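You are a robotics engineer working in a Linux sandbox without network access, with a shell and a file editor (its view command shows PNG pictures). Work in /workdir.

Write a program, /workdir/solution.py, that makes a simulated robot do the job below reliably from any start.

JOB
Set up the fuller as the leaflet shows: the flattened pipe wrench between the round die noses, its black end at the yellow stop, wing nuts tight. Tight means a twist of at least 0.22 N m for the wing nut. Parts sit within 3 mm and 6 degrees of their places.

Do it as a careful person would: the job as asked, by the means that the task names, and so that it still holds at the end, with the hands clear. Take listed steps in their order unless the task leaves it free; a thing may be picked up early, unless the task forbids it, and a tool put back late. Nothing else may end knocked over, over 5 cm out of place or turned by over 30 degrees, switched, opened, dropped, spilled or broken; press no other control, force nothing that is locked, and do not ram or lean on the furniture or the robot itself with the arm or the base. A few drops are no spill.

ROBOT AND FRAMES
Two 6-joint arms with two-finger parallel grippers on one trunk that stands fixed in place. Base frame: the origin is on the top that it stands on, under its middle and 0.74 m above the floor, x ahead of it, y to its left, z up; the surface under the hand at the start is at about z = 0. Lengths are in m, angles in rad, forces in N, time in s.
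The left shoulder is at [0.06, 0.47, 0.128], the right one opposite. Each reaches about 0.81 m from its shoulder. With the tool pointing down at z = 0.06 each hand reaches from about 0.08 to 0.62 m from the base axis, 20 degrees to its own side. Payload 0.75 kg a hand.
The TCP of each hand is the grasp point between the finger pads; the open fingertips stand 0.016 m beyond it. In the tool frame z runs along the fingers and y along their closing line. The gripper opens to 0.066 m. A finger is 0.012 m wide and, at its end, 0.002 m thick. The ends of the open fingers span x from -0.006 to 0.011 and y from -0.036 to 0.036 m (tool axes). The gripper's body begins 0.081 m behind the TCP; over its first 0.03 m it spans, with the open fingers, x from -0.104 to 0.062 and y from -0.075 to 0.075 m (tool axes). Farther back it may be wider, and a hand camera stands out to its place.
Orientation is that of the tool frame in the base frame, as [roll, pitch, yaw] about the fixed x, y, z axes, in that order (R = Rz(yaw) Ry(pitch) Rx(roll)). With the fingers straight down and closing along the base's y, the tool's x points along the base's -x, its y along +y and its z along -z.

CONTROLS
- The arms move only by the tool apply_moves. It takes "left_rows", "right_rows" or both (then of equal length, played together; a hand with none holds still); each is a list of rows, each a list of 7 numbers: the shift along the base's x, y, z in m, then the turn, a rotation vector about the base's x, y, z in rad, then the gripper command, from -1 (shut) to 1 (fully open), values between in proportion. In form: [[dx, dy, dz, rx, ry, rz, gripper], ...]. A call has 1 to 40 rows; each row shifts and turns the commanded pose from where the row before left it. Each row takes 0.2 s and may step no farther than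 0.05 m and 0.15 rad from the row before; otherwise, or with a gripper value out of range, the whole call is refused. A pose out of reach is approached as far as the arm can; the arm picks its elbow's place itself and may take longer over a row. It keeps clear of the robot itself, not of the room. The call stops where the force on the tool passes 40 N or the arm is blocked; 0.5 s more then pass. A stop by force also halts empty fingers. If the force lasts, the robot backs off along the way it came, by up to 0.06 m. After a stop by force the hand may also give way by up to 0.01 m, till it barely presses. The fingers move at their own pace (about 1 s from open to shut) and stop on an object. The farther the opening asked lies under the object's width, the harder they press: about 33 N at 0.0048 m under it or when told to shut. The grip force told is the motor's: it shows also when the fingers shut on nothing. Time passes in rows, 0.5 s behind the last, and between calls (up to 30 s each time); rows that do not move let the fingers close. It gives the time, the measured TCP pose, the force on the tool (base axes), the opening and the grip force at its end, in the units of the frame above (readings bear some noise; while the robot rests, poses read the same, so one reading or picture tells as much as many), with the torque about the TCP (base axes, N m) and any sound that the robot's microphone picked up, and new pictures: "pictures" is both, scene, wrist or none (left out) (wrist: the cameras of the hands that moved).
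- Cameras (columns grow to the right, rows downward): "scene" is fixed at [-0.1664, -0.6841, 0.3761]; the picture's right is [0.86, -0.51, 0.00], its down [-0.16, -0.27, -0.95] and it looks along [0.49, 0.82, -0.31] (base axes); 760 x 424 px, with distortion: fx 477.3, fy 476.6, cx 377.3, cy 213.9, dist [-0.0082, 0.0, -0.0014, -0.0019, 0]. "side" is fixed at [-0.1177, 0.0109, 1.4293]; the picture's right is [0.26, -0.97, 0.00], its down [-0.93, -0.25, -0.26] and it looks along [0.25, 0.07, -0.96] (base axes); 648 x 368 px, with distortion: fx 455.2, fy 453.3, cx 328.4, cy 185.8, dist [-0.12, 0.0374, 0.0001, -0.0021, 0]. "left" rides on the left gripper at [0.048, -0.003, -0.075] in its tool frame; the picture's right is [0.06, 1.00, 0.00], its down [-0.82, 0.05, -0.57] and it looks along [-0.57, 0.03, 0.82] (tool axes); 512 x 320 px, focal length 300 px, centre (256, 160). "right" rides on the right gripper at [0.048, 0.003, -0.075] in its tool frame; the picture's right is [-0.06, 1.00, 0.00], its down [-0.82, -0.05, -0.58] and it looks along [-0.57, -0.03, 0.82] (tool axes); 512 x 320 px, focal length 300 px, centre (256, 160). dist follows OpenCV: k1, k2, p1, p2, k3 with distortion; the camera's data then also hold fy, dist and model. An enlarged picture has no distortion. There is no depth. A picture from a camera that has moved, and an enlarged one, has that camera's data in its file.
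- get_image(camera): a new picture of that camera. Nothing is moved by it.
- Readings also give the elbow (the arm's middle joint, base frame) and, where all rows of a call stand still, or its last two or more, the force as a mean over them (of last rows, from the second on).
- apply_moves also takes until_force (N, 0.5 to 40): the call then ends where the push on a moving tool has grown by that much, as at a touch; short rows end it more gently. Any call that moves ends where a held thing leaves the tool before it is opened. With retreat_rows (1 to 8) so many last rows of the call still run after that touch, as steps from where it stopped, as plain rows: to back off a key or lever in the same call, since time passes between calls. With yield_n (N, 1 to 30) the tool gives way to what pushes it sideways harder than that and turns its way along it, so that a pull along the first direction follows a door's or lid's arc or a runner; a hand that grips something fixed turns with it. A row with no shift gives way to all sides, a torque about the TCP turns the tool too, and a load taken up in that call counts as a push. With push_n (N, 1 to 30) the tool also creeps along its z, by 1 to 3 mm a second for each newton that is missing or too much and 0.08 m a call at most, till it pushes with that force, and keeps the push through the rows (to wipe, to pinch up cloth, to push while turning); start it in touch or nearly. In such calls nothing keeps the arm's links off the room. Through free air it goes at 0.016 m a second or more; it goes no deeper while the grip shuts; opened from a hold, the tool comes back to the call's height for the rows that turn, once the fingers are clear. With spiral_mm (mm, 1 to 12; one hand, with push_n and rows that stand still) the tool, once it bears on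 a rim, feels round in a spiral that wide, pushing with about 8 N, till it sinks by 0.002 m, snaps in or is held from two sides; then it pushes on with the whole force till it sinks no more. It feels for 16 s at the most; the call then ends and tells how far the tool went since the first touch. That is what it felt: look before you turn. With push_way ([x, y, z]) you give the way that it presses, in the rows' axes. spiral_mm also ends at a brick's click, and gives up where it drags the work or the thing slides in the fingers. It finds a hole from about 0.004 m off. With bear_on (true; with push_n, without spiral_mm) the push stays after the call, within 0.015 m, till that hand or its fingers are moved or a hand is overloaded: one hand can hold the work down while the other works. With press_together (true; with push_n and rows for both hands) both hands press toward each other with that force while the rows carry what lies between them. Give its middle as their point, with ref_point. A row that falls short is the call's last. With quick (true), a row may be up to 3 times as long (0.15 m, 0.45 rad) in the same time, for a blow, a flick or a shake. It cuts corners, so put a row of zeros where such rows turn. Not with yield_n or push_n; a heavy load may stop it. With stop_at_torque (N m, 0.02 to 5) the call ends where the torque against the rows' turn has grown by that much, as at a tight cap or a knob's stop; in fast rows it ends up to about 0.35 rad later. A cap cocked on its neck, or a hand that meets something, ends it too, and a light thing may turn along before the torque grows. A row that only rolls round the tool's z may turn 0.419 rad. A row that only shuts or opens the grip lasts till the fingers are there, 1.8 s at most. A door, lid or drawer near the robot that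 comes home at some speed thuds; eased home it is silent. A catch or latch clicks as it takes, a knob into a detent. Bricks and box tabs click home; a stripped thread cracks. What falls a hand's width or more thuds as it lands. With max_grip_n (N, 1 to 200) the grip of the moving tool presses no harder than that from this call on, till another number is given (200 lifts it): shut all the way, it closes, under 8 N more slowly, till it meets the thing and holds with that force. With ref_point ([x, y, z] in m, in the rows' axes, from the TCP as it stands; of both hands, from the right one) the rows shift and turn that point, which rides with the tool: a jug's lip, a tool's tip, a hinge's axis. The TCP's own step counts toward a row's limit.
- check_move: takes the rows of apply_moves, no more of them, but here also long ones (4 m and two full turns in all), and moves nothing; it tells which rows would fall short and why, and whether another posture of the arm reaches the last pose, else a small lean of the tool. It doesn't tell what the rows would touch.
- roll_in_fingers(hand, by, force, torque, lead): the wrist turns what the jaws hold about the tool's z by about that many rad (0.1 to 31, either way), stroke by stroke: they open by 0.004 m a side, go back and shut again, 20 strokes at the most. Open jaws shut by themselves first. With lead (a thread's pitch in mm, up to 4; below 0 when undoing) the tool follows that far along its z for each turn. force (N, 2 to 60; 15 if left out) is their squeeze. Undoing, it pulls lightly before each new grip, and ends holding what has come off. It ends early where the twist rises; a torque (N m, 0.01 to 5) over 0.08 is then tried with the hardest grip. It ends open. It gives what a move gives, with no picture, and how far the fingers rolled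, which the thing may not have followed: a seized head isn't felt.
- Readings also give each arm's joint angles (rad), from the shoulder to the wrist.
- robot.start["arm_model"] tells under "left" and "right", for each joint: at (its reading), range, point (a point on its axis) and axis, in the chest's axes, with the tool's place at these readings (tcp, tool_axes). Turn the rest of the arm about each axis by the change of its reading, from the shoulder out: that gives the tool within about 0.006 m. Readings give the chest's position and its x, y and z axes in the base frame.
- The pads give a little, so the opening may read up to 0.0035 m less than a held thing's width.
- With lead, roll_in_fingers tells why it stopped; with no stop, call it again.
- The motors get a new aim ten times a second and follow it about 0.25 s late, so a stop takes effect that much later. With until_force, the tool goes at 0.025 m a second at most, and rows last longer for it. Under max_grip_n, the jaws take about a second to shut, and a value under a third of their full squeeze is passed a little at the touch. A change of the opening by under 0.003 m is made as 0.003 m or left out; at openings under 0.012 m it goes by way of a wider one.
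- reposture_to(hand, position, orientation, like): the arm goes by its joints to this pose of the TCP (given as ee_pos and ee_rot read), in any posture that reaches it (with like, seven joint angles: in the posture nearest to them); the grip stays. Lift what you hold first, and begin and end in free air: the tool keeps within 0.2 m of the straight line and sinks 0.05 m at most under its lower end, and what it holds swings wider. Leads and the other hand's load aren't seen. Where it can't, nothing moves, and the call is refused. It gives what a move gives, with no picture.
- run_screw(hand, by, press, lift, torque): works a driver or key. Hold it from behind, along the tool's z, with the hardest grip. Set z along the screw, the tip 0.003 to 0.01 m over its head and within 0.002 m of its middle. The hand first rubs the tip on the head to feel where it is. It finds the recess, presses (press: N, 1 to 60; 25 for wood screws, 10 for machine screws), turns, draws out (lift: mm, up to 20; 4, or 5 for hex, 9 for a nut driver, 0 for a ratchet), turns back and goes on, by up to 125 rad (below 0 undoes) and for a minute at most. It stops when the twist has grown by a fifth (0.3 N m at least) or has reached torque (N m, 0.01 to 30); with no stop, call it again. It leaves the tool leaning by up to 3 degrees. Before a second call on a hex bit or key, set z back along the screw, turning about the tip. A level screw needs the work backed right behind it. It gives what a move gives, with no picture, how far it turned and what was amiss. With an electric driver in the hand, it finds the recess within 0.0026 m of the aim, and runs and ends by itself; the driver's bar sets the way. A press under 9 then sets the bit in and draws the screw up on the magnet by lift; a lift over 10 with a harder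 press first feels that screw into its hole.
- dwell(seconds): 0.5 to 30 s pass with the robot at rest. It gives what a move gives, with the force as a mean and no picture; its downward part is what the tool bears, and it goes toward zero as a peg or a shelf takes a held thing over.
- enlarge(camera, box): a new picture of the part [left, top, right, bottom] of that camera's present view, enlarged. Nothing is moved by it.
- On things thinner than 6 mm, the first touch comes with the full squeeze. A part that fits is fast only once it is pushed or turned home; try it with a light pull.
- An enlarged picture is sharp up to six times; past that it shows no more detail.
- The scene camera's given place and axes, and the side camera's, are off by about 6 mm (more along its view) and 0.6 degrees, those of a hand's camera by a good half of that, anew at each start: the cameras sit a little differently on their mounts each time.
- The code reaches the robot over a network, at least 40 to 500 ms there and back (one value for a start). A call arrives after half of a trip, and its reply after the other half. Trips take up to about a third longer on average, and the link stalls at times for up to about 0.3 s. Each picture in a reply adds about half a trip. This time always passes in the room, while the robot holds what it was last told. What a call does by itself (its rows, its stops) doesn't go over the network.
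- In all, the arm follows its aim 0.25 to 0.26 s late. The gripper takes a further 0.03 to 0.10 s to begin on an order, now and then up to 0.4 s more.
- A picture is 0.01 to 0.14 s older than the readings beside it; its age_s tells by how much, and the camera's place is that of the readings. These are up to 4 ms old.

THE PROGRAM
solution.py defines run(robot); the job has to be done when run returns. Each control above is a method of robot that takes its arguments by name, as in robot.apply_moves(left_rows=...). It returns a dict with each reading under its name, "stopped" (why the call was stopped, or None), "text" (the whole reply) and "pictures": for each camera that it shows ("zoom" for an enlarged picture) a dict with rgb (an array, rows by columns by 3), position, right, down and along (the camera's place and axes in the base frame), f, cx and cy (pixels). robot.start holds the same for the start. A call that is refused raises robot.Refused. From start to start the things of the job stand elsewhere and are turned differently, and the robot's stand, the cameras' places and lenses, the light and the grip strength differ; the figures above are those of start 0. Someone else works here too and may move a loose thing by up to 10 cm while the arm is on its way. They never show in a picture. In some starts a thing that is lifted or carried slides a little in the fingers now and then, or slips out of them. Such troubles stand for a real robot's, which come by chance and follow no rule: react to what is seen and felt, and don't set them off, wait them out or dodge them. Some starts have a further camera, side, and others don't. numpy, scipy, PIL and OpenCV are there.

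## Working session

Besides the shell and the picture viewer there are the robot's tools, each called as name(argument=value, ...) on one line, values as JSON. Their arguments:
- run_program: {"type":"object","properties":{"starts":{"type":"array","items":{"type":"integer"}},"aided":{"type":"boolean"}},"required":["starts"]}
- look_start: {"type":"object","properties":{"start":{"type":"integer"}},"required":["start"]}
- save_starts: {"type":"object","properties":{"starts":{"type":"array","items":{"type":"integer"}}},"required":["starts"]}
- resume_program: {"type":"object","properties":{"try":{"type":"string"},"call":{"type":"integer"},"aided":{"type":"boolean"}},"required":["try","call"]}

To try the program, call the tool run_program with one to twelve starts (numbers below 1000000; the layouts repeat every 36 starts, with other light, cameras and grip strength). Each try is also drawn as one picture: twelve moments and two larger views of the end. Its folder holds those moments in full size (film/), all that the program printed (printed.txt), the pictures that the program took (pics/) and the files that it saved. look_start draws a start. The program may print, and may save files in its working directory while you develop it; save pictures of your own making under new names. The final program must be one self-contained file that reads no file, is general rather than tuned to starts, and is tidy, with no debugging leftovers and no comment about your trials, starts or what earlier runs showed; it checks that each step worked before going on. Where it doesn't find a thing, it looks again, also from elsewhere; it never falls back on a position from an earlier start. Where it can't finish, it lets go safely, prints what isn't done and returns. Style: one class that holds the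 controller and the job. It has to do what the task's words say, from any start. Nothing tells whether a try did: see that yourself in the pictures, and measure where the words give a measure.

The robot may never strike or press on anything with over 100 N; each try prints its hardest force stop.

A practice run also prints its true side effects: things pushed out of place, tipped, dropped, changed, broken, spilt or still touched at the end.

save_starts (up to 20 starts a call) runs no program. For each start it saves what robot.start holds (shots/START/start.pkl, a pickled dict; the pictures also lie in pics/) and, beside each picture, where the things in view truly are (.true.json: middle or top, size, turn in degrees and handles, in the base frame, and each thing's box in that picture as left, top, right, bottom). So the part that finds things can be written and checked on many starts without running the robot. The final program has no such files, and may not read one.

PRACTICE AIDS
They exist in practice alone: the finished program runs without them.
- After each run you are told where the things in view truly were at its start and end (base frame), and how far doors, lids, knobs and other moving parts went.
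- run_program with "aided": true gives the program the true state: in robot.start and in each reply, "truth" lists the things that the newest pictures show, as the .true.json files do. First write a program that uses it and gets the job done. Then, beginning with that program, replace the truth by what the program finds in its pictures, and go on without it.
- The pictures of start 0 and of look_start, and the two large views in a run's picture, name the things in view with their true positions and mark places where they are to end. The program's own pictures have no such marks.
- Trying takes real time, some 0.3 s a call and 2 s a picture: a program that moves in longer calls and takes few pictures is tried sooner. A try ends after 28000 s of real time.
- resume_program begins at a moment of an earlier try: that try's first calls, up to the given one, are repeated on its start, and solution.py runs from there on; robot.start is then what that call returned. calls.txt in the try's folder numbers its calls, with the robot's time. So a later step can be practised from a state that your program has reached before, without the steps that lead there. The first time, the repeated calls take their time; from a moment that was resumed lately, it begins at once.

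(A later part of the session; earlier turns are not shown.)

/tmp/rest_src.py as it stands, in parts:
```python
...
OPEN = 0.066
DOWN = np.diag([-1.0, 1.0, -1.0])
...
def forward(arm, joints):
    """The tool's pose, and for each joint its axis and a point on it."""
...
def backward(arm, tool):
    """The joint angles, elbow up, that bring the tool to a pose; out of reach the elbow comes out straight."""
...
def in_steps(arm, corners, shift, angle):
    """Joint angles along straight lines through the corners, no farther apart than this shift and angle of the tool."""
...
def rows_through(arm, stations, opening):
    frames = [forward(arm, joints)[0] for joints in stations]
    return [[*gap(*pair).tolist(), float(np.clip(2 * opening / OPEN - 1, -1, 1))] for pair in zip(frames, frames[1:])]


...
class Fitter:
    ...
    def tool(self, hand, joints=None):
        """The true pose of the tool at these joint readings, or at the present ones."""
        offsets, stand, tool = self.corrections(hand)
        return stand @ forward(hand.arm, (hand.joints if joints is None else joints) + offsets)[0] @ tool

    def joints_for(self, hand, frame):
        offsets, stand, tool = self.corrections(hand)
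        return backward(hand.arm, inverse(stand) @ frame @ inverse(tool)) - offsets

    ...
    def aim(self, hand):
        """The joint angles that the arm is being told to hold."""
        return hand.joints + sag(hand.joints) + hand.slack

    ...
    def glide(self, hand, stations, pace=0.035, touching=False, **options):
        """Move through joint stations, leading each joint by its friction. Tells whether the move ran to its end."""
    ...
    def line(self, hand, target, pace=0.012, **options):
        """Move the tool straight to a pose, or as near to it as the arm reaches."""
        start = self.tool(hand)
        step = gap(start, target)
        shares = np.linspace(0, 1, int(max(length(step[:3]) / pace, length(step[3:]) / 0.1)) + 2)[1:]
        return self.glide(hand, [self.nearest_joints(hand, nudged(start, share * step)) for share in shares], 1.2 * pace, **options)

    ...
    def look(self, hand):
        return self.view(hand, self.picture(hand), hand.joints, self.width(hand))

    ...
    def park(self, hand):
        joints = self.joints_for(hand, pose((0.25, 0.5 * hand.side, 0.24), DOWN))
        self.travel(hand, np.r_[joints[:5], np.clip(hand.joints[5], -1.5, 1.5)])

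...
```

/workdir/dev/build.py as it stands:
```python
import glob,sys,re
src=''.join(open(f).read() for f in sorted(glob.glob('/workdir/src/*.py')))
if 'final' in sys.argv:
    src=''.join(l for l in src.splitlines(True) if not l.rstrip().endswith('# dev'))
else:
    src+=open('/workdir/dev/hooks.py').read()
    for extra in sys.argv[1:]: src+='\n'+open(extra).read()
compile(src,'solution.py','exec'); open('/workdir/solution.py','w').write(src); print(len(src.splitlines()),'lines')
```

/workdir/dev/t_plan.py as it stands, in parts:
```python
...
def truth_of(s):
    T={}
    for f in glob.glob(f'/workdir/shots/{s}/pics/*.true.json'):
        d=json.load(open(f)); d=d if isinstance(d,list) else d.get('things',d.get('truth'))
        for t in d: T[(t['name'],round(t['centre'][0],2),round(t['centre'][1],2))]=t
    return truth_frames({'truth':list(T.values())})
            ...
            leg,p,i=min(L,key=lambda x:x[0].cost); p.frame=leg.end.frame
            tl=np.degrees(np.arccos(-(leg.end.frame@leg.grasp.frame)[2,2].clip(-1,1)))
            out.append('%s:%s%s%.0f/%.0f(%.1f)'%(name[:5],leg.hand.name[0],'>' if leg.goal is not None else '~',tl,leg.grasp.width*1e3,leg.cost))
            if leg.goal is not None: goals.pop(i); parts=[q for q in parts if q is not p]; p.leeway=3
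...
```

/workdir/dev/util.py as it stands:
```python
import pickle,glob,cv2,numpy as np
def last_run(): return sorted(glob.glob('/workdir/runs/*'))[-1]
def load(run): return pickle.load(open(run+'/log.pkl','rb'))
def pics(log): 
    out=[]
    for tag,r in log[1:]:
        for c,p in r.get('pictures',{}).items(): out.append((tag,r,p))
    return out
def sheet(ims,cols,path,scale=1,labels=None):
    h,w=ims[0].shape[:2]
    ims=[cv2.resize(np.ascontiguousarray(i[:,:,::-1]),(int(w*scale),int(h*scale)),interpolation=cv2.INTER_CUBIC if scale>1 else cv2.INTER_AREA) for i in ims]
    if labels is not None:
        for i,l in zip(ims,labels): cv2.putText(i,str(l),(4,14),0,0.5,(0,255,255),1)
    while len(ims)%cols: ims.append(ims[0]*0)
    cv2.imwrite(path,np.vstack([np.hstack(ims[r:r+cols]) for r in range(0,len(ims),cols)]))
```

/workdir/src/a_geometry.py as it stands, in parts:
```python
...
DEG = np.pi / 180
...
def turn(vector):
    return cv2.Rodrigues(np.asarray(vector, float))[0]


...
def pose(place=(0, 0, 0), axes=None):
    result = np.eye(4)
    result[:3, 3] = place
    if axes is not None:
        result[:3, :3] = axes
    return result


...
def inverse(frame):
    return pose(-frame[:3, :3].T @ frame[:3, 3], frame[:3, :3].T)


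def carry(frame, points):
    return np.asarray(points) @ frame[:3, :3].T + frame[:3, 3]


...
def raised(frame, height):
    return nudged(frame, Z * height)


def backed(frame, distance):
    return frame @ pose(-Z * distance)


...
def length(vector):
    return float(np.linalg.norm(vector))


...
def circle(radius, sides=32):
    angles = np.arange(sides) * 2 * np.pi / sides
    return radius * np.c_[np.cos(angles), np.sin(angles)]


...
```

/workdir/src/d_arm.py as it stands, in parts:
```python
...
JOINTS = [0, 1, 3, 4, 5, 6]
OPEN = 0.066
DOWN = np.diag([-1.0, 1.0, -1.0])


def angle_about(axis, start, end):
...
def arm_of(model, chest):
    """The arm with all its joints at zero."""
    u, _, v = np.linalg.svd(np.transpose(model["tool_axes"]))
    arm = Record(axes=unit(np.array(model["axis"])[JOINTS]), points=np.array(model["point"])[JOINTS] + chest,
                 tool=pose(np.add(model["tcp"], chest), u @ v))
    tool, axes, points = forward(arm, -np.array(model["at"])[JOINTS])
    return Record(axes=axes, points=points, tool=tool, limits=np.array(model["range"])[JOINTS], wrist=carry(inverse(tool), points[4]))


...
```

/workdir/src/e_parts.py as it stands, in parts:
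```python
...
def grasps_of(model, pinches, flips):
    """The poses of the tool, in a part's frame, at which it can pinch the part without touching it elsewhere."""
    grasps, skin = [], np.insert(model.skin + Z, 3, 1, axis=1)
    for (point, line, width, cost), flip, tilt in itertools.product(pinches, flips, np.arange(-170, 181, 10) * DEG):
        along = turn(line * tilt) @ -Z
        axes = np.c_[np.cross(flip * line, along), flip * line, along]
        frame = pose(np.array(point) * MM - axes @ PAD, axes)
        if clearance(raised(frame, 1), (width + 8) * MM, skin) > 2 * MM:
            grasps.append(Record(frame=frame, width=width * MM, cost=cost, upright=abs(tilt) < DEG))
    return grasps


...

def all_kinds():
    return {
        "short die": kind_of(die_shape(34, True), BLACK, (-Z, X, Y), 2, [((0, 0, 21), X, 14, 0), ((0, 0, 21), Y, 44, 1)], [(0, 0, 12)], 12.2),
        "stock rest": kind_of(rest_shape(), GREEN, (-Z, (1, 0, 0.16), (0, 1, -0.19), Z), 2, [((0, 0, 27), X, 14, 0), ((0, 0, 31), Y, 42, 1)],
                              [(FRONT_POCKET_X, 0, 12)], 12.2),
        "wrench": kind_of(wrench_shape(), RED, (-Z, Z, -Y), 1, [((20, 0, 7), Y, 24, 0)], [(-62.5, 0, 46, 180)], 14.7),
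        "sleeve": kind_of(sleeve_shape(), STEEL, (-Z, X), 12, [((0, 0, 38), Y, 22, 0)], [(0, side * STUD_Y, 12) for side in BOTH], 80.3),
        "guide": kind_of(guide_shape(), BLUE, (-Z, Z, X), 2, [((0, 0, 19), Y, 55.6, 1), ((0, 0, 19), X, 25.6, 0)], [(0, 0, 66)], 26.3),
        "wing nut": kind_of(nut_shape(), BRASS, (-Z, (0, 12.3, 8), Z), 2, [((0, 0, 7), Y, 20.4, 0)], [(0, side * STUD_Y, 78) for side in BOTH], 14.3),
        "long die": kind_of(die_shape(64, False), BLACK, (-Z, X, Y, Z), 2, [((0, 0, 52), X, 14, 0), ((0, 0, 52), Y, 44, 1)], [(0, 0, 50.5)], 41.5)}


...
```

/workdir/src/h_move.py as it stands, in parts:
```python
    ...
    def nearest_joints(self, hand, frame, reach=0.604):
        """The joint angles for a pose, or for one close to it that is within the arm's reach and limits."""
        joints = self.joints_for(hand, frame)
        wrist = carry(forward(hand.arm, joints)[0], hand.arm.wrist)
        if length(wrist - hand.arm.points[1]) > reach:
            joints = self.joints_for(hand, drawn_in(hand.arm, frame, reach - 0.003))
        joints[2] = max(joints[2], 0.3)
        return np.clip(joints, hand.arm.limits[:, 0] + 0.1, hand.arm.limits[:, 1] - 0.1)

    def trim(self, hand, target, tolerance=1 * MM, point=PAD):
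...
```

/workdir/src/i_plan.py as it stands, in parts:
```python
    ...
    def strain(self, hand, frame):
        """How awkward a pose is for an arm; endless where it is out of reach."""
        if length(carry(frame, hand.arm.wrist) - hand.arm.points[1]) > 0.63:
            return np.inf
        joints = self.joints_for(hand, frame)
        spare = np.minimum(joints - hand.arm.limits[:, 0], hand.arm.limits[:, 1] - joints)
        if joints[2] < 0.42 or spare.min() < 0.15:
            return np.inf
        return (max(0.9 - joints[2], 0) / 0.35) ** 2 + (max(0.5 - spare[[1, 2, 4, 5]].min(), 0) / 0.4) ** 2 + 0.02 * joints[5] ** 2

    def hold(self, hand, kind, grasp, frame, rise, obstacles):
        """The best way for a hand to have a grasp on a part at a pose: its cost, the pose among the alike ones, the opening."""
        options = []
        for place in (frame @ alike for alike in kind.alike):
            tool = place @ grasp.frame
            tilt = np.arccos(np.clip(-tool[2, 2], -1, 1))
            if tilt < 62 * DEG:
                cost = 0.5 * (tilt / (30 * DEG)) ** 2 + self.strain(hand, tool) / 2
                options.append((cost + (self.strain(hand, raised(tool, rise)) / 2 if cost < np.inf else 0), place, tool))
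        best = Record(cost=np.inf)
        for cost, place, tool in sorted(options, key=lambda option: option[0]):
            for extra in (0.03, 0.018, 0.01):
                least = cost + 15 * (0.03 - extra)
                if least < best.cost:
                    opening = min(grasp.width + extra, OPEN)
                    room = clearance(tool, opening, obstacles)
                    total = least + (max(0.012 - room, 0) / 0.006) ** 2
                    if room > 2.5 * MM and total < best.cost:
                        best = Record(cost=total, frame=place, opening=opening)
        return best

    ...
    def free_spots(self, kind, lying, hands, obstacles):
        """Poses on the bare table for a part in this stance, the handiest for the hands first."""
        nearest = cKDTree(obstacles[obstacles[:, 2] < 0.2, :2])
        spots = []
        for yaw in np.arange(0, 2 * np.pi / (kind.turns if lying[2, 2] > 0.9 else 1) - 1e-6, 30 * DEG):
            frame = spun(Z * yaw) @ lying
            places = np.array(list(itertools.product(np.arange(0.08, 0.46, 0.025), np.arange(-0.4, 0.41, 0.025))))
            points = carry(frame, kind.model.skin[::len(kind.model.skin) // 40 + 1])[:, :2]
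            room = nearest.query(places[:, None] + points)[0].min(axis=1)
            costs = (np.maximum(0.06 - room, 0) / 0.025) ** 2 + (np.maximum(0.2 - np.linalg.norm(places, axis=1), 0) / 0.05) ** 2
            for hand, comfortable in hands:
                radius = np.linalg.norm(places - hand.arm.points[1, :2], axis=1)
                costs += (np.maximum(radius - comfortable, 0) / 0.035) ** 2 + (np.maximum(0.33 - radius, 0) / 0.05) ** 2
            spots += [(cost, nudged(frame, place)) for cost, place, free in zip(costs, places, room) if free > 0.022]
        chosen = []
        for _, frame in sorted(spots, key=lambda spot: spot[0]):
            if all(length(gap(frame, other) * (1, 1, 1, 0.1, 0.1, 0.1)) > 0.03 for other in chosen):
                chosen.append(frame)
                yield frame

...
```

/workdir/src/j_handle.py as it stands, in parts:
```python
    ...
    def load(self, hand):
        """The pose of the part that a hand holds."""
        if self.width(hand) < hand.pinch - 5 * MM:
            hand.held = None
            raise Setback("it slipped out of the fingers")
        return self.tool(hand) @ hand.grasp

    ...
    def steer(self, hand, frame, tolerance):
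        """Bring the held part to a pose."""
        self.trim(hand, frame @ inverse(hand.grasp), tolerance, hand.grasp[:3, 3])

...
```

run_program(starts=[3,29])

```text
start 3: the program ran to its end; ended at 102 s after 338 calls; force stops 0; side effects: none; picture: runs/011_start3/film.png
truly, at the start (base frame, m): short round-nosed die middle [0.25, -0.3, 0.021], turned -90.0 degrees; stock rest middle [0.163, 0.035, 0.023], turned -9.0 degrees; flattened pipe wrench middle [0.081, 0.245, 0.008], turned 21.0 degrees; die guide middle [0.269, 0.189, 0.013], turned -23.0 degrees; long round-nosed die middle [0.32, -0.38, 0.036], turned -90.0 degrees; spacer sleeve middle [-0.06, -0.34, 0.027], turned -139.0 degrees; spacer sleeve middle [0.186, -0.08, 0.027], turned 62.0 degrees; wing nut middle [0.098, -0.276, 0.012], turned -54.0 degrees; wing nut middle [0.193, -0.265, 0.012], turned -94.0 degrees; long flat die middle [0.32, -0.3, 0.036], turned -90.0 degrees; short flat die middle [0.25, -0.38, 0.021], turned -90.0 degrees; work gloves middle [0.611, 0.467, 0.013], turned -90.0 degrees; chain middle [0.61, -0.545, 0.025], turned -90.0 degrees; leaflet middle [0.492, -0.07, 0.133], turned -90.0 degrees
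truly, at the end (base frame, m): short round-nosed die middle [0.25, -0.3, 0.021], turned -90.0 degrees; stock rest middle [0.163, 0.035, 0.023], turned -9.0 degrees; flattened pipe wrench middle [0.081, 0.245, 0.008], turned 21.0 degrees; die guide middle [0.269, 0.189, 0.013], turned -23.0 degrees; long round-nosed die middle [0.32, -0.38, 0.036], turned -90.0 degrees; spacer sleeve middle [-0.06, -0.34, 0.027], turned -139.0 degrees; spacer sleeve middle [0.186, -0.08, 0.027], turned 62.0 degrees; wing nut middle [0.098, -0.276, 0.012], turned -54.0 degrees; wing nut middle [0.193, -0.265, 0.012], turned -94.0 degrees; short flat die middle [0.25, -0.38, 0.021], turned -90.0 degrees; long flat die middle [0.32, -0.3, 0.036], turned -90.0 degrees; leaflet middle [0.492, -0.07, 0.133], turned -90.0 degrees; work gloves middle [0.611, 0.467, 0.013], turned -90.0 degrees

start 29: the program ran to its end; ended at 162 s after 329 calls; force stops 0; side effects: none; picture: runs/011_start29/film.png
truly, at the start (base frame, m): short round-nosed die middle [0.3, -0.25, 0.021], turned -90.0 degrees; stock rest middle [0.408, 0.203, 0.023], turned -7.0 degrees; flattened pipe wrench middle [0.227, 0.334, 0.008], turned 130.0 degrees; die guide middle [0.138, 0.094, 0.013], turned -97.0 degrees; long round-nosed die middle [0.37, -0.33, 0.036], turned -90.0 degrees; spacer sleeve middle [0.216, 0.185, 0.027], turned 96.0 degrees; spacer sleeve middle [0.174, -0.199, 0.027], turned -75.0 degrees; wing nut middle [0.122, -0.185, 0.012], turned 58.0 degrees; wing nut middle [0.136, -0.298, 0.012], turned -69.0 degrees; long flat die middle [0.37, -0.25, 0.036], turned -90.0 degrees; short flat die middle [0.3, -0.33, 0.021], turned -90.0 degrees; leaflet middle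 [0.577, -0.088, 0.133], turned -88.0 degrees
truly, at the end (base frame, m): short round-nosed die middle [0.3, -0.25, 0.021], turned -90.0 degrees; stock rest middle [0.408, 0.203, 0.023], turned -7.0 degrees; flattened pipe wrench middle [0.227, 0.334, 0.008], turned 130.0 degrees; die guide middle [0.138, 0.094, 0.013], turned -97.0 degrees; long round-nosed die middle [0.37, -0.33, 0.036], turned -90.0 degrees; spacer sleeve middle [0.216, 0.185, 0.027], turned 96.0 degrees; spacer sleeve middle [0.174, -0.199, 0.027], turned -75.0 degrees; wing nut middle [0.122, -0.185, 0.012], turned 58.0 degrees; wing nut middle [0.136, -0.298, 0.012], turned -69.0 degrees; short flat die middle [0.3, -0.33, 0.021], turned -90.0 degrees; long flat die middle [0.37, -0.25, 0.036], turned -90.0 degrees; leaflet middle [0.577, -0.088, 0.133], turned -88.0 degrees
```

```bash
cd /workdir && cat > dev/t_keep.py <<'E'
exec(open('/workdir/dev/v.py').read())
import re,collections
S=[]; C=collections.Counter()
for d in glob.glob('runs/011_*'):
    out,arms=pickle.load(open(d+'/keep.pkl','rb'))
    for h,Q,n,t in out:
        m=re.search(r'row (\d+): ([^;]*);',t)
        C[m.group(2) if m else t[:30]]+=1
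        k=int(m.group(1)) if m else None
        if k is None: S.append((h,arms[h],Q[-1],None))
        elif k>=n and 'body' in t: S.append((h,arms[h],Q[k-1],Q[k]))
print(C,len(S))
pickle.dump(S,open('/tmp/keep.pkl','wb'))
im=np.full((900,1500,3),255,np.uint8)
for h,arm,a,b in S:
    T=forward(arm,a)[0]; sg=1 if h=='left' else -1
    for j,dz in enumerate((0,-0.1,-0.2)):
        p=carry(T,[0,0,dz]); c=(0,160,0) if b is None else (int(255-p[2]*600),0,int(p[2]*600))
        cv2.circle(im,(int(j*500+150+p[0]*1000),int(450-p[1]*sg*1000)),3,c,-1)
        cv2.circle(im,(int(j*500+150+p[0]*1000),int(880-p[2]*800)),2,c,-1) if abs(p[1])<.1 else 0
for j in range(3): cv2.drawMarker(im,(j*500+150,450),(0,0,0)); cv2.line(im,(j*500+250,0),(j*500+250,900),(200,200,200))
cv2.imwrite('/tmp/k.png',cv2.resize(im,None,fx=.7,fy=.7,interpolation=cv2.INTER_AREA))
E
python3 dev/t_keep.py; ls runs/011_start3/pics | tail -4; python3 -c "
import cv2,glob,numpy as np
f=sorted(glob.glob('/workdir/runs/011_start*/pics/*zoom*.png')); print(f); cv2.imwrite('/tmp/z.jpg',np.hstack([cv2.resize(cv2.imread(x),(480,360)) for x in f]))"
```

```text
Counter({"the arm would meet the robot's body": 625, 'every row is in reach': 22}) 623
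354_zoom.json
354_zoom.png
357_zoom.json
357_zoom.png
['/workdir/runs/011_start29/pics/354_zoom.png', '/workdir/runs/011_start29/pics/356_zoom.png', '/workdir/runs/011_start3/pics/354_zoom.png', '/workdir/runs/011_start3/pics/357_zoom.png']
```

View /tmp/k.png

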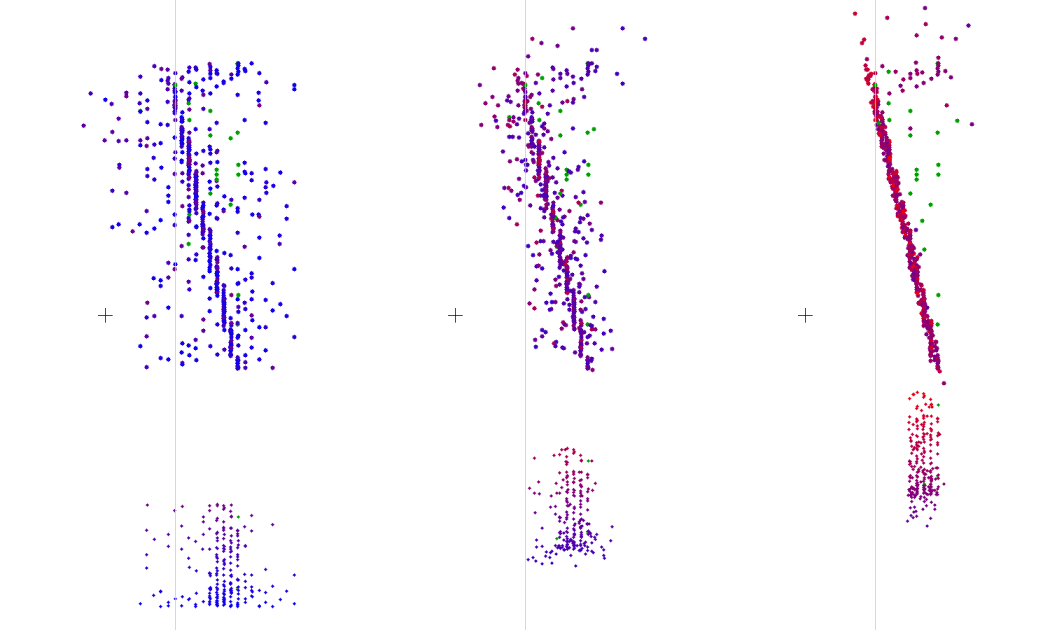

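View /tmp/z.jpg

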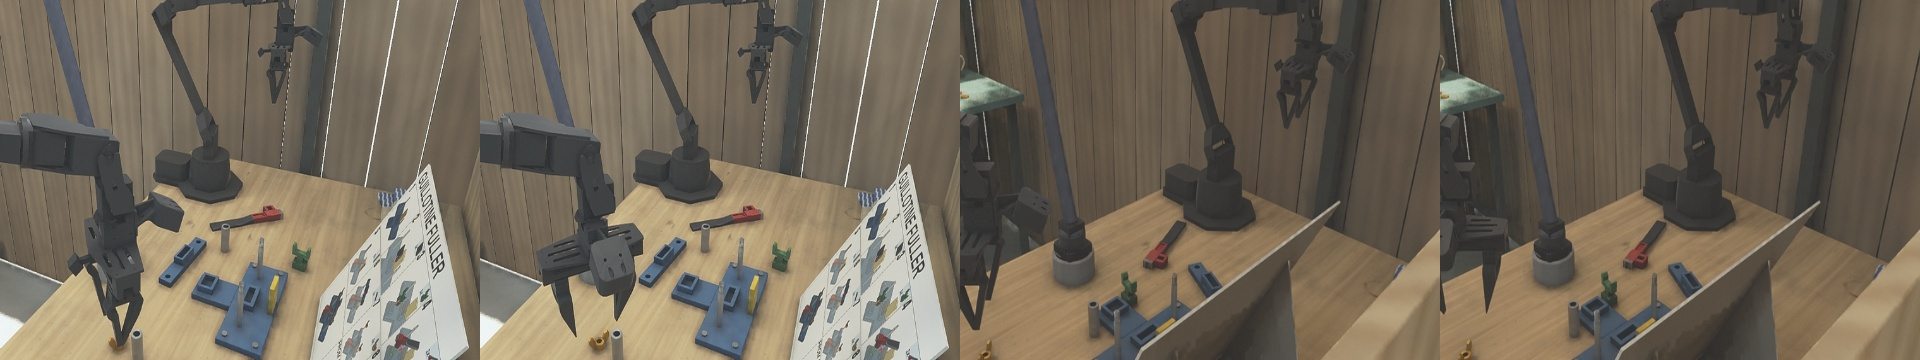

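```bash
cd /workdir && python3 - <<'E'
exec(open('/workdir/dev/v.py').read())
np.set_printoptions(precision=2,suppress=True,linewidth=200)
S=pickle.load(open('/tmp/keep.pkl','rb'))
A=np.array([np.r_[a,b] for h,arm,a,b in S if b is not None])
print(np.percentile(A[:,0],[1,5,10,25,50,75,95,100]), np.percentile(A[:,6],[1,5,10,25,50,75,95,100]))
for h,arm,a,b in S:
    if b is not None and b[0]<1.335:
        T=forward(arm,b)[0]; print(h,b,T[:3,3],'wrist r',round(length((carry(T,arm.wrist)-arm.points[1])[:2]),3),'tcp r',round(length((T[:3,3]-arm.points[1])[:2]),3))
E
```

```text
[0.45 1.03 1.31 1.33 1.33 1.34 1.35 1.37] [0.49 1.09 1.35 1.35 1.36 1.37 1.4  1.52]
left [ 1.23 -0.64  2.78  0.05  0.76  0.47] [0.11 0.31 0.05] wrist r 0.121 tcp r 0.17
left [ 0.48 -0.35  2.71  0.61  0.8   1.01] [0.18 0.31 0.03] wrist r 0.164 tcp r 0.196
left [ 0.3  -0.5   2.92  1.2   0.57 -1.14] [0.21 0.32 0.04] wrist r 0.106 tcp r 0.214
left [ 0.89 -0.51  2.75  0.24  0.98  2.64] [0.11 0.35 0.04] wrist r 0.141 tcp r 0.133
left [ 0.76 -1.05  2.79  0.24  1.11  2.16] [0.12 0.35 0.09] wrist r 0.066 tcp r 0.131
left [ 1.13 -0.47  2.64  0.    0.97  1.14] [0.13 0.32 0.05] wrist r 0.165 tcp r 0.165
right [ 0.53 -0.53  2.71  0.17  0.8   0.63] [ 0.2  -0.36  0.05] wrist r 0.145 tcp r 0.178
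right [ 0.71 -0.46  2.69  0.04  0.83  0.9 ] [ 0.19 -0.35  0.04] wrist r 0.159 tcp r 0.176
right [ 0.49 -0.77  2.69  0.42  1.34 -1.64] [ 0.11 -0.35  0.1 ] wrist r 0.116 tcp r 0.127
right [-0.06 -0.9   2.78  0.77  1.27  2.08] [ 0.17 -0.34  0.12] wrist r 0.088 tcp r 0.167
right [ 0.9  -0.48  2.68  0.04  0.89  0.66] [ 0.16 -0.33  0.05] wrist r 0.157 tcp r 0.169
right [ 0.94 -0.37  2.67  0.    0.85  0.77] [ 0.16 -0.33  0.03] wrist r 0.17 tcp r 0.17
right [ 1.33  0.34  1.88  0.65  0.97 -2.32] [ 0.06 -0.05  0.04] wrist r 0.395 tcp r 0.418
right [ 0.81 -0.36  2.66  0.    0.84  2.13] [ 0.18 -0.34  0.03] wrist r 0.174 tcp r 0.174
right [ 1.13 -0.39  2.73 -0.43  0.46 -2.24] [ 0.19 -0.28  0.04] wrist r 0.157 tcp r 0.231
right [ 0.78 -0.39  2.68 -0.    0.86 -2.4 ] [ 0.18 -0.35  0.03] wrist r 0.168 tcp r 0.168
right [ 0.93 -0.44  2.74  0.    0.85  0.41] [ 0.15 -0.35  0.03] wrist r 0.15 tcp r 0.15
right [ 1.01 -0.35  2.69 -0.    0.8  -1.64] [ 0.15 -0.33  0.02] wrist r 0.169 tcp r 0.169
right [ 0.05 -0.08  2.63  1.02  0.88  1.72] [ 0.26 -0.33  0.03] wrist r 0.203 tcp r 0.245
right [ 0.91 -0.32  2.45  0.03  1.33  1.16] [ 0.15 -0.35  0.08] wrist r 0.216 tcp r 0.153
left [ 1.2  -0.21  2.52  0.02  1.2   1.46] [0.11 0.33 0.05] wrist r 0.219 tcp r 0.147
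left [-0.02 -0.16  2.66  0.81  1.08  0.16] [0.21 0.35 0.05] wrist r 0.189 tcp r 0.195
left [ 0.76 -0.39  2.69 -0.    0.84 -2.46] [0.18 0.36 0.03] wrist r 0.166 tcp r 0.166
left [ 0.86  0.01  2.41  0.16  1.44 -0.1 ] [0.12 0.35 0.05] wrist r 0.259 tcp r 0.134
left [ 0.67 -0.72  2.76  0.62  1.44  1.85] [0.04 0.34 0.1 ] wrist r 0.114 tcp r 0.132
left [ 0.75 -0.34  2.65 -0.    0.83 -1.88] [0.19 0.35 0.03] wrist r 0.178 tcp r 0.178
left [ 1.12 -0.6   2.71 -0.13  1.02  2.84] [0.14 0.35 0.06] wrist r 0.136 tcp r 0.141
right [ 1.09 -0.55  2.66 -0.    1.04 -2.5 ] [ 0.13 -0.34  0.06] wrist r 0.151 tcp r 0.151
right [ 1.33 -0.73  2.63  0.    1.24  0.52] [ 0.09 -0.35  0.09] wrist r 0.128 tcp r 0.128
right [ 1.02 -0.48  2.69  0.    0.93  0.49] [ 0.14 -0.34  0.04] wrist r 0.154 tcp r 0.154
right [ 1.   -0.46  2.73  0.    0.87  0.42] [ 0.14 -0.34  0.03] wrist r 0.149 tcp r 0.149
right [ 0.75 -0.35  2.65  0.    0.84  1.97] [ 0.19 -0.35  0.03] wrist r 0.178 tcp r 0.178
right [ 0.95 -0.56  2.63 -0.    1.06 -2.36] [ 0.15 -0.34  0.07] wrist r 0.154 tcp r 0.154
right [ 0.75 -0.22  2.64 -0.35  0.45 -2.51] [ 0.26 -0.32  0.02] wrist r 0.19 tcp r 0.248
right [ 0.8  -0.36  2.67 -0.    0.83 -2.39] [ 0.18 -0.35  0.03] wrist r 0.171 tcp r 0.171
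right [1.32 0.34 2.06 1.21 0.53 1.47] [ 0.08 -0.01  0.02] wrist r 0.359 tcp r 0.459
right [ 1.26 -0.45  2.68 -0.    0.91 -0.92] [ 0.11 -0.32  0.04] wrist r 0.161 tcp r 0.161
right [ 0.88 -0.36  2.66  0.    0.84  1.27] [ 0.17 -0.34  0.03] wrist r 0.173 tcp r 0.172
right [ 0.33 -0.14  2.73  1.29  0.77  1.25] [ 0.22 -0.27  0.04] wrist r 0.173 tcp r 0.253
right [ 0.74 -0.46  2.66 -0.    0.94 -2.39] [ 0.18 -0.36  0.05] wrist r 0.163 tcp r 0.163
```

```bash
cd /workdir && cat > /tmp/lay.py <<'E'
src=open('/workdir/dev/t_plan.py').read(); exec(src[:src.index('F0=None')])
L=[]
for s in range(36):
    for n,T in truth_of(s):
        if n in('rack','leaflet'): continue
        p=T[:3,3]; o=[]
        for sg in(1,-1):
            dx,dy=p[0]-.06,(.47-sg*p[1]); o.append((np.degrees(np.arctan2(dy,dx)),np.hypot(dx,dy)))
        if not any(w<75 and .2<r<.57 for w,r in o): L.append((s,n,p[:2])); print(s,n,p[:2].round(3),'L %.0f/%.2f R %.0f/%.2f'%(*o[0],*o[1]))
pickle.dump(L,open('/tmp/hard.pkl','wb'))
E
python3 /tmp/lay.py; cat > dev/x_keep2.py <<'E'
def EXPERIMENT(F):
    for hand in F.hands:
        F.line(hand, raised(F.tool(hand), max(0.3 - F.tool(hand)[2, 3], 0)), 0.03); F.park(hand)
    hand=F.hands[1]
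    for r,z in((0.2,0.04),(0.3,0.04),(0.3,0.25),(0.42,0.04)):
        for w in(-150,-120,-100,-80,-60,76,80,90,100,110,120,130,145,160):
            T=pose((0.06+r*np.cos(w*DEG),-0.47+r*np.sin(w*DEG),z),turn(Z*w*DEG)@DOWN); q=backward(hand.arm,T)
            t=F.robot.check_move(right_rows=rows_through(hand.arm,in_steps(hand.arm,[F.aim(hand),q],0.1,0.4),OPEN))['text']
            F.trace(r,z,w,t.replace("right hand would fall short:","").replace("the arm would meet the robot's body","BODY")[:260])
E
python3 dev/build.py dev/x_keep2.py
```

```text
0 sleeve [0.092 0.064] L 85/0.41 R 87/0.53
0 nut [ 0.151 -0.098] L 81/0.58 R 76/0.38
0 nut [ 0.088 -0.249] L 88/0.72 R 83/0.22
1 wrench [0.119 0.301] L 71/0.18 R 86/0.77
1 sleeve [ 0.231 -0.505] L 80/0.99 R -12/0.17
1 nut [ 0.083 -0.289] L 88/0.76 R 83/0.18
2 sleeve [ 0.126 -0.333] L 85/0.81 R 64/0.15
2 nut [ 0.195 -0.459] L 82/0.94 R 5/0.14
3 rest [0.163 0.035] L 77/0.45 R 78/0.52
3 wrench [0.071 0.241] L 87/0.23 R 89/0.71
3 sleeve [-0.06 -0.34] L 98/0.82 R 133/0.18
3 nut [ 0.098 -0.276] L 87/0.75 R 79/0.20
4 wrench [0.062 0.094] L 90/0.38 R 90/0.56
4 nut [ 0.143 -0.103] L 82/0.58 R 77/0.38
5 rest [0.063 0.22 ] L 89/0.25 R 90/0.69
5 wrench [0.194 0.322] L 48/0.20 R 80/0.80
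5 nut [ 0.153 -0.352] L 84/0.83 R 52/0.15
6 sleeve [0.112 0.044] L 83/0.43 R 84/0.52
7 rest [ 0.138 -0.033] L 81/0.51 R 80/0.44
7 sleeve [ 0.144 -0.093] L 82/0.57 R 77/0.39
7 nut [ 0.162 -0.335] L 83/0.81 R 53/0.17
8 wrench [0.205 0.491] L -8/0.15 R 81/0.97
8 sleeve [ 0.112 -0.021] L 84/0.49 R 83/0.45
8 nut [ 0.101 -0.126] L 86/0.60 R 83/0.35
9 guide [0.148 0.098] L 77/0.38 R 81/0.57
9 sleeve [ 0.214 -0.474] L 81/0.96 R -1/0.15
9 nut [ 0.131 -0.159] L 84/0.63 R 77/0.32
9 nut [ 0.117 -0.293] L 86/0.77 R 72/0.19
10 rest [0.102 0.133] L 83/0.34 R 86/0.60
10 nut [ 0.096 -0.189] L 87/0.66 R 83/0.28
10 nut [ 0.134 -0.285] L 84/0.76 R 68/0.20
11 wrench [0.207 0.404] L 24/0.16 R 80/0.89
11 sleeve [ 0.139 -0.303] L 84/0.78 R 65/0.18
11 nut [ 0.13  -0.124] L 83/0.60 R 79/0.35
12 wrench [0.099 0.148] L 83/0.32 R 86/0.62
12 guide [ 0.453 -0.055] L 53/0.66 R 47/0.57
12 sleeve [ 0.064 -0.121] L 90/0.59 R 89/0.35
12 nut [ 0.082 -0.261] L 88/0.73 R 84/0.21
12 nut [ 0.168 -0.361] L 83/0.84 R 45/0.15
13 guide [0.138 0.051] L 79/0.43 R 81/0.53
13 sleeve [ 0.138 -0.352] L 85/0.83 R 57/0.14
13 nut [ 0.098 -0.24 ] L 87/0.71 R 81/0.23
13 nut [ 0.228 -0.372] L 79/0.86 R 30/0.19
14 sleeve [0.119 0.067] L 82/0.41 R 84/0.54
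14 sleeve [ 0.088 -0.215] L 88/0.69 R 84/0.26
14 nut [ 0.129 -0.152] L 84/0.63 R 78/0.33
15 nut [ 0.127 -0.074] L 83/0.55 R 80/0.40
16 guide [0.091 0.281] L 81/0.19 R 88/0.75
16 sleeve [ 0.136 -0.108] L 83/0.58 R 78/0.37
16 nut [ 0.069 -0.236] L 89/0.71 R 88/0.23
17 guide [0.095 0.204] L 83/0.27 R 87/0.67
17 sleeve [0.448 0.   ] L 50/0.61 R 50/0.61
17 nut [ 0.086 -0.044] L 87/0.51 R 87/0.43
17 nut [ 0.134 -0.132] L 83/0.61 R 78/0.35
18 rest [0.008 0.119] L 98/0.35 R 95/0.59
18 wrench [0.154 0.327] L 57/0.17 R 83/0.80
18 sleeve [-0.008 -0.321] L 95/0.79 R 115/0.16
18 nut [ 0.117 -0.25 ] L 85/0.72 R 75/0.23
18 nut [ 0.144 -0.316] L 84/0.79 R 61/0.18
19 guide [0.151 0.053] L 78/0.43 R 80/0.53
20 nut [ 0.116 -0.186] L 85/0.66 R 79/0.29
21 wrench [0.17  0.313] L 55/0.19 R 82/0.79
21 guide [0.051 0.126] L 91/0.34 R 91/0.60
21 sleeve [ 0.136 -0.18 ] L 83/0.65 R 75/0.30
21 sleeve [ 0.228 -0.479] L 80/0.96 R -3/0.17
21 nut [ 0.074 -0.226] L 89/0.70 R 87/0.24
21 nut [ 0.133 -0.29 ] L 85/0.76 R 68/0.19
22 rest [0.119 0.018] L 83/0.46 R 83/0.49
22 nut [ 0.132 -0.172] L 84/0.65 R 76/0.31
23 guide [0.05  0.155] L 92/0.32 R 91/0.63
23 sleeve [ 0.149 -0.106] L 81/0.58 R 76/0.37
23 nut [ 0.082 -0.072] L 88/0.54 R 87/0.40
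23 nut [ 0.07  -0.164] L 89/0.63 R 88/0.31
24 rest [ 0.143 -0.002] L 80/0.48 R 80/0.48
24 sleeve [ 0.107 -0.201] L 86/0.67 R 80/0.27
24 nut [ 0.172 -0.357] L 82/0.83 R 45/0.16
25 nut [ 0.09  -0.198] L 87/0.67 R 84/0.27
25 nut [ 0.139 -0.308] L 84/0.78 R 64/0.18
26 sleeve [ 0.117 -0.332] L 86/0.80 R 68/0.15
26 nut [ 0.112 -0.268] L 86/0.74 R 76/0.21
27 wrench [0.107 0.317] L 73/0.16 R 87/0.79
27 sleeve [ 0.127 -0.219] L 84/0.69 R 75/0.26
27 nut [ 0.067 -0.239] L 89/0.71 R 88/0.23
27 nut [ 0.083 -0.336] L 88/0.81 R 80/0.14
28 wrench [0.223 0.405] L 22/0.18 R 79/0.89
28 nut [ 0.112 -0.315] L 86/0.79 R 71/0.16
29 guide [0.138 0.094] L 78/0.38 R 82/0.57
29 nut [ 0.122 -0.185] L 85/0.66 R 78/0.29
29 nut [ 0.136 -0.298] L 84/0.77 R 66/0.19
30 guide [-0.037  0.259] L 115/0.23 R 98/0.74
30 nut [ 0.054 -0.156] L 91/0.63 R 91/0.31
31 rest [0.155 0.062] L 77/0.42 R 80/0.54
31 wrench [0.155 0.301] L 61/0.19 R 83/0.78
31 sleeve [ 0.081 -0.246] L 88/0.72 R 85/0.22
32 sleeve [ 0.49  -0.002] L 48/0.64 R 47/0.64
32 nut [ 0.13  -0.348] L 85/0.82 R 60/0.14
33 sleeve [ 0.077 -0.308] L 89/0.78 R 84/0.16
34 rest [ 0.172 -0.027] L 77/0.51 R 76/0.46
34 sleeve [0.122 0.085] L 81/0.39 R 84/0.56
35 guide [0.178 0.334] L 49/0.18 R 82/0.81
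35 sleeve [ 0.096 -0.229] L 87/0.70 R 82/0.24
35 nut [ 0.137 -0.334] L 85/0.81 R 60/0.16
1348 lines
```

run_program(starts=[3])

```text
start 3: the program ran to its end; ended at 21 s after 62 calls; force stops 0; side effects: none; picture: runs/012_start3/film.png
truly, at the start (base frame, m): short round-nosed die middle [0.25, -0.3, 0.021], turned -90.0 degrees; stock rest middle [0.163, 0.035, 0.023], turned -9.0 degrees; flattened pipe wrench middle [0.081, 0.245, 0.008], turned 21.0 degrees; die guide middle [0.269, 0.189, 0.013], turned -23.0 degrees; long round-nosed die middle [0.32, -0.38, 0.036], turned -90.0 degrees; spacer sleeve middle [-0.06, -0.34, 0.027], turned -139.0 degrees; spacer sleeve middle [0.186, -0.08, 0.027], turned 62.0 degrees; wing nut middle [0.098, -0.276, 0.012], turned -54.0 degrees; wing nut middle [0.193, -0.265, 0.012], turned -94.0 degrees; long flat die middle [0.32, -0.3, 0.036], turned -90.0 degrees; short flat die middle [0.25, -0.38, 0.021], turned -90.0 degrees; work gloves middle [0.611, 0.467, 0.013], turned -90.0 degrees; chain middle [0.61, -0.545, 0.025], turned -90.0 degrees; leaflet middle [0.492, -0.07, 0.133], turned -90.0 degrees
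truly, at the end (base frame, m): short round-nosed die middle [0.25, -0.3, 0.021], turned -90.0 degrees; stock rest middle [0.163, 0.035, 0.023], turned -9.0 degrees; flattened pipe wrench middle [0.081, 0.245, 0.008], turned 21.0 degrees; die guide middle [0.269, 0.189, 0.013], turned -23.0 degrees; long round-nosed die middle [0.32, -0.38, 0.036], turned -90.0 degrees; spacer sleeve middle [-0.06, -0.34, 0.027], turned -139.0 degrees; spacer sleeve middle [0.186, -0.08, 0.027], turned 62.0 degrees; wing nut middle [0.098, -0.276, 0.012], turned -54.0 degrees; wing nut middle [0.193, -0.265, 0.012], turned -94.0 degrees; short flat die middle [0.25, -0.38, 0.021], turned -90.0 degrees; long flat die middle [0.32, -0.3, 0.036], turned -90.0 degrees; chain middle [0.61, -0.545, 0.025], turned -90.0 degrees; work gloves middle [0.611, 0.467, 0.013], turned -90.0 degrees
```

```bash
cd /workdir && sed -e 's/ row [0-9, ]*(/(/; s/short by [^;]*;//; s/ about the base axes//; s/no clear posture reaches the last pose from here/NONE/; s/it does with the tool turned by/lean/' runs/012_start3/trace.txt | cut -d' ' -f3- | cut -c1-200
```

```text
0.20 0.04 -150 (row 3: BODY;  NONE)
0.20 0.04 -120 (row 3: BODY;  NONE)
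0.20 0.04 -100 (row 4: BODY;  NONE)
0.20 0.04 -80 (row 4: BODY;  NONE; lean [-0.052, 0.262, 0.0] rad)
0.20 0.04 -60 every row is in reach
0.20 0.04 76 every row is in reach
0.20 0.04 80 (row 5: BODY;  NONE; lean [-0.157, 0.209, 0.0] rad)
0.20 0.04 90 (row 5: BODY;  NONE; lean [0.0, 0.262, 0.0] rad)
0.20 0.04 100 (row 5: BODY;  NONE; lean [-0.087, 0.524, 0.0] rad)
0.20 0.04 110 (row 5: BODY;  NONE)
0.20 0.04 120 (row 5: BODY;  NONE)
0.20 0.04 130 (row 5: BODY;  NONE)
0.20 0.04 145 (row 5: BODY;  NONE)
0.20 0.04 160 (row 5: BODY;  NONE)
0.30 0.04 -150 (row 4: BODY;  NONE)
0.30 0.04 -120 (row 4: BODY;  NONE)
0.30 0.04 -100 (row 4: BODY;  NONE)
0.30 0.04 -80 (row 5: BODY;  NONE; lean [-0.087, 0.524, 0.0] rad)
0.30 0.04 -60 every row is in reach
0.30 0.04 76 every row is in reach
0.30 0.04 80 (row 6: BODY;  NONE; lean [-0.157, 0.209, 0.0] rad)
0.30 0.04 90 (row 6: BODY;  NONE; lean [0.0, 0.524, 0.0] rad)
0.30 0.04 100 (row 5: BODY;  NONE)
0.30 0.04 110 (row 6: BODY;  NONE)
0.30 0.04 120 (row 5: BODY;  NONE)
0.30 0.04 130 (row 5: BODY;  NONE)
0.30 0.04 145 (row 6: BODY;  NONE)
0.30 0.04 160 (row 5: BODY;  NONE)
0.30 0.25 -150 (row 4: BODY;  NONE)
0.30 0.25 -120 (row 4: BODY;  NONE)
0.30 0.25 -100 (row 4: BODY;  NONE)
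0.30 0.25 -80 (row 4: BODY;  NONE; lean [-0.087, 0.524, 0.0] rad)
0.30 0.25 -60 every row is in reach
0.30 0.25 76 every row is in reach
0.30 0.25 80 (row 5: BODY;  NONE; lean [-0.157, 0.209, 0.0] rad)
0.30 0.25 90 (row 6: BODY;  NONE; lean [0.0, 0.524, 0.0] rad)
0.30 0.25 100 (row 5: BODY;  NONE)
0.30 0.25 110 (row 5: BODY;  NONE)
0.30 0.25 120 (row 5: BODY;  NONE)
0.30 0.25 130 (row 5: BODY;  NONE)
0.30 0.25 145 (row 5: BODY;  NONE)
0.30 0.25 160 (row 5: BODY;  NONE)
0.42 0.04 -150 (row 5: BODY;  NONE)
0.42 0.04 -120 (row 5: BODY;  NONE)
0.42 0.04 -100 (row 6: BODY;  NONE)
0.42 0.04 -80 (row 5: BODY;  NONE)
0.42 0.04 -60 every row is in reach
0.42 0.04 76 every row is in reach
0.42 0.04 80 (row 8: BODY;  NONE; lean [-0.157, 0.209, 0.0] rad)
0.42 0.04 90 (row 7: BODY;  NONE)
0.42 0.04 100 (row 8: BODY;  NONE)
0.42 0.04 110 (row 7: BODY;  NONE)
0.42 0.04 120 (row 7: BODY;  NONE)
0.42 0.04 130 (row 7: BODY;  NONE)
0.42 0.04 145 (row 7: BODY;  NONE)
0.42 0.04 160 (row 7: BODY;  NONE)
END cpu 0.29
```

```bash
cd /workdir && python3 - <<'E'
p='src/d_arm.py'; s=open(p).read()
s=s.replace('''    return Record(axes=axes, points=points, tool=tool, limits=np.array(model["range"])[JOINTS], wrist=carry(inverse(tool), points[4]))
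''','''    limits = np.array(model["range"])[JOINTS] + (0.1, -0.1)
    limits[0], limits[2] = (-WAIST_LIMIT, WAIST_LIMIT), ELBOW_LIMITS
    return Record(axes=axes, points=points, tool=tool, limits=limits, wrist=carry(inverse(tool), points[4]))
''')
s=s.replace("OPEN = 0.066\n","OPEN = 0.066\n# Beyond these angles the controller holds that the arm would meet the robot's body, or the arm is too straight to steer.\nWAIST_LIMIT, ELBOW_LIMITS = 1.338, (0.3, 2.66)\n")
open(p,'w').write(s)
p='src/h_move.py'; s=open(p).read()
s=s.replace('''        joints[2] = max(joints[2], 0.3)
        return np.clip(joints, hand.arm.limits[:, 0] + 0.1, hand.arm.limits[:, 1] - 0.1)
''','''        return np.clip(joints, *hand.arm.limits.T)
''')
open(p,'w').write(s)
p='src/i_plan.py'; s=open(p).read()
a=s.index("        if joints[2] < 0.42 or"); b=s.index("    def hold(self")
s=s[:a]+'''        inward = length((backed(frame, 0.1)[:3, 3] - hand.arm.points[1])[:2])
        if (spare < (0.012, 0.05, 0.05, 0.05, 0.05, 0.05)).any() or joints[2] < 0.42 or inward < 0.185:
            return np.inf
        near_limits = (np.maximum(1 - spare / (0.06, 0.3, 0.2, 0.4, 0.3, 0.4), 0) ** 2).sum() + (max(0.22 - inward, 0) / 0.025) ** 2
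        return (max(0.9 - joints[2], 0) / 0.35) ** 2 + near_limits + 0.02 * joints[5] ** 2

'''+s[b:]
s=s.replace("if tilt < 62 * DEG:","if tilt < 82 * DEG:")
s=s.replace('''                radius = np.linalg.norm(places - hand.arm.points[1, :2], axis=1)
                costs += (np.maximum(radius - comfortable, 0) / 0.035) ** 2 + (np.maximum(0.33 - radius, 0) / 0.05) ** 2
''','''                ahead, inward = ((places - hand.arm.points[1, :2]) * (1, -hand.side)).T
                radius, behind = np.hypot(ahead, inward), inward * np.cos(WAIST_LIMIT) - ahead * np.sin(WAIST_LIMIT)
                costs += ((np.maximum([radius - comfortable, 0.3 - radius, behind + 0.53 - comfortable], 0) / 0.03) ** 2).sum(axis=0)
''')
s=s.replace(" + (np.maximum(0.2 - np.linalg.norm(places, axis=1), 0) / 0.05) ** 2","")
open(p,'w').write(s)
p='src/e_parts.py'; s=open(p).read()
s=s.replace("[((20, 0, 7), Y, 24, 0)]","[((12, 0, 7), Y, 24, 0), ((55, 0, 7), Y, 24, 3)]")
s=s.replace("[((0, 0, 7), Y, 20.4, 0)]","nut_pinches")
s=s.replace("def all_kinds():\n","def all_kinds():\n    nut_pinches = [((0, 0, 7), turn(Z * yaw * DEG) @ Y, 20.4, abs(yaw) / 30) for yaw in (0, 18, -18, 36, -36)] + [((0, 0, 14), X, 44, 2)]\n")
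s=s.replace("upright=abs(tilt) < DEG","upright=abs(tilt) < DEG and cost == 0")
s=s.replace("(-Z, X), 12,","(-Z, X), 24,")
open(p,'w').write(s)
p='dev/t_plan.py'; s=open(p).read()
s=s.replace("tl=np.degrees(np.arccos(-(leg.end.frame@leg.grasp.frame)[2,2].clip(-1,1)))","tl=np.degrees(np.arccos(-(leg.start.frame@leg.grasp.frame)[2,2].clip(-1,1)))")
s=s.replace("            out.append('%s:%s%s","            if leg.cost>(2.5 if leg.goal is not None else 7): out.append('%s:%s%s")
open(p,'w').write(s)
E
(python3 dev/t_plan.py $(seq 0 17) > /tmp/a.txt 2>&1 & python3 dev/t_plan.py $(seq 18 35) > /tmp/b.txt 2>&1; wait; cat /tmp/a.txt /tmp/b.txt)
```

```text
0 32s short:l>30/14(2.6) wing :r~10/20(7.2) long :r>40/14(2.8)
1 16s wrenc:l>20/24(3.6) wing :r~20/20(10.3)
2 12s wing :NONE
3 15s wrenc:NONE sleev:NONE wing :r~10/44(7.7)
4 23s wrenc:l~30/24(9.7) wing :r~10/44(7.2)
5 16s wing :r~20/20(10.5)
6 17s 
7 22s wrenc:l>0/24(3.0) wing :r~10/20(8.3)
8 21s wrenc:NONE wing :r~30/44(8.0)
9 22s wing :r~10/44(7.5)
10 17s wing :r~10/44(7.6)
11 17s wrenc:NONE
12 18s wing :r~10/44(7.2) wing :r~30/44(8.1)
13 22s 
14 23s wing :r~10/44(7.1)
15 24s wing :r~20/44(7.4)
16 16s wing :r~20/20(10.2)
17 24s short:l>30/14(2.6) wing :r~30/44(7.9) long :r>40/14(2.8)
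18 19s stock:l>40/14(3.3) wrenc:l>20/24(3.8) sleev:r>50/22(5.9) wing :r~10/20(9.7)
19 20s 
20 20s 
21 13s wrenc:l>20/24(3.7) wing :r~20/44(7.9)
22 24s 
23 20s guide:NONE wing :r~30/44(7.7)
24 16s wing :r~20/44(8.7)
25 24s wing :r~10/20(7.1) wing :r~20/44(8.1)
26 16s 
27 17s wrenc:NONE wing :r~30/44(7.8) wing :r~30/20(13.2)
28 20s wrenc:l>20/24(3.4) wing :r~20/20(8.8)
29 26s wing :r~10/20(7.1)
30 14s guide:NONE wing :r~30/44(7.7)
31 16s 
32 15s wing :r~30/44(9.3)
33 17s 
34 19s 
35 16s wing :r~20/20(9.3)
```

```bash
cd /workdir && cat > dev/x_keep.py <<'E'
def EXPERIMENT(F):
    rng=np.random.default_rng(int(F.now['left_ee_pos'][0]*1e5)); out=[]
    for hand in F.hands:
        F.line(hand, raised(F.tool(hand), max(0.3 - F.tool(hand)[2, 3], 0)), 0.03); F.park(hand)
    for hand in F.hands:
        for k in range(260):
            w=rng.uniform(-20,125)*DEG; z=rng.uniform(0.012,0.05) if k%3 else rng.uniform(0.05,0.14)
            az=rng.uniform(0,2*np.pi); tilt=rng.uniform(0,70)*DEG*(k%5>0)
            way=np.array([np.cos(w),-hand.side*np.sin(w),0])
            Rm=turn(tilt*np.array([np.cos(az),np.sin(az),0]))@turn(Z*rng.uniform(-np.pi,np.pi))@DOWN
            for tries in range(30):
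                Q=[]
                for r in np.arange(0.27,0.07,-0.006):
                    q=backward(hand.arm,pose(hand.arm.points[1]*(1,1,0)+r*way+Z*z,Rm))
                    if abs(q[0])>1.33 or q[2]>3.0 or (np.minimum(q-hand.arm.limits[:,0],hand.arm.limits[:,1]-q)[[1,3,4,5]]<0).any() or (Q and abs(q-Q[-1]).max()>.4):
                        if Q: break
                        continue
                    Q.append(q)
                if len(Q)>=10 and Q[0][2]<2.6: break
                az=rng.uniform(0,2*np.pi); tilt=rng.uniform(0,75)*DEG; Rm=turn(tilt*np.array([np.cos(az),np.sin(az),0]))@turn(Z*rng.uniform(-np.pi,np.pi))@DOWN
            else: continue
            lead=in_steps(hand.arm,[F.aim(hand),Q[0]],0.15,0.7); Q=(lead+Q[1:])[:41]
            t=F.robot.check_move(**{hand.name+'_rows':rows_through(hand.arm,Q,OPEN)})['text']
            out.append((hand.name,np.array(Q),len(lead),t))
    pickle.dump((out,{h.name:h.arm for h in F.hands}),open('keep.pkl','wb'))
    hand=F.hands[1]
    for k,roll in enumerate((0,1.57)):
        q=F.joints_for(hand,pose((0.25,-0.4,0.1),DOWN)); q[5]=roll; F.glide(hand,[q])
        F.robot.get_image(camera='scene')
    hand=F.hands[0]
    q=F.joints_for(hand,pose((0.3,0.05,0.2),turn(X*-70*DEG)@turn(Z*90*DEG)@DOWN)); F.glide(hand,[np.clip(q,*hand.arm.limits.T)]); F.look(hand); F.robot.enlarge(camera='left',box=[100,0,412,195])
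E
python3 dev/build.py dev/x_keep.py
```

```text
1377 lines
```

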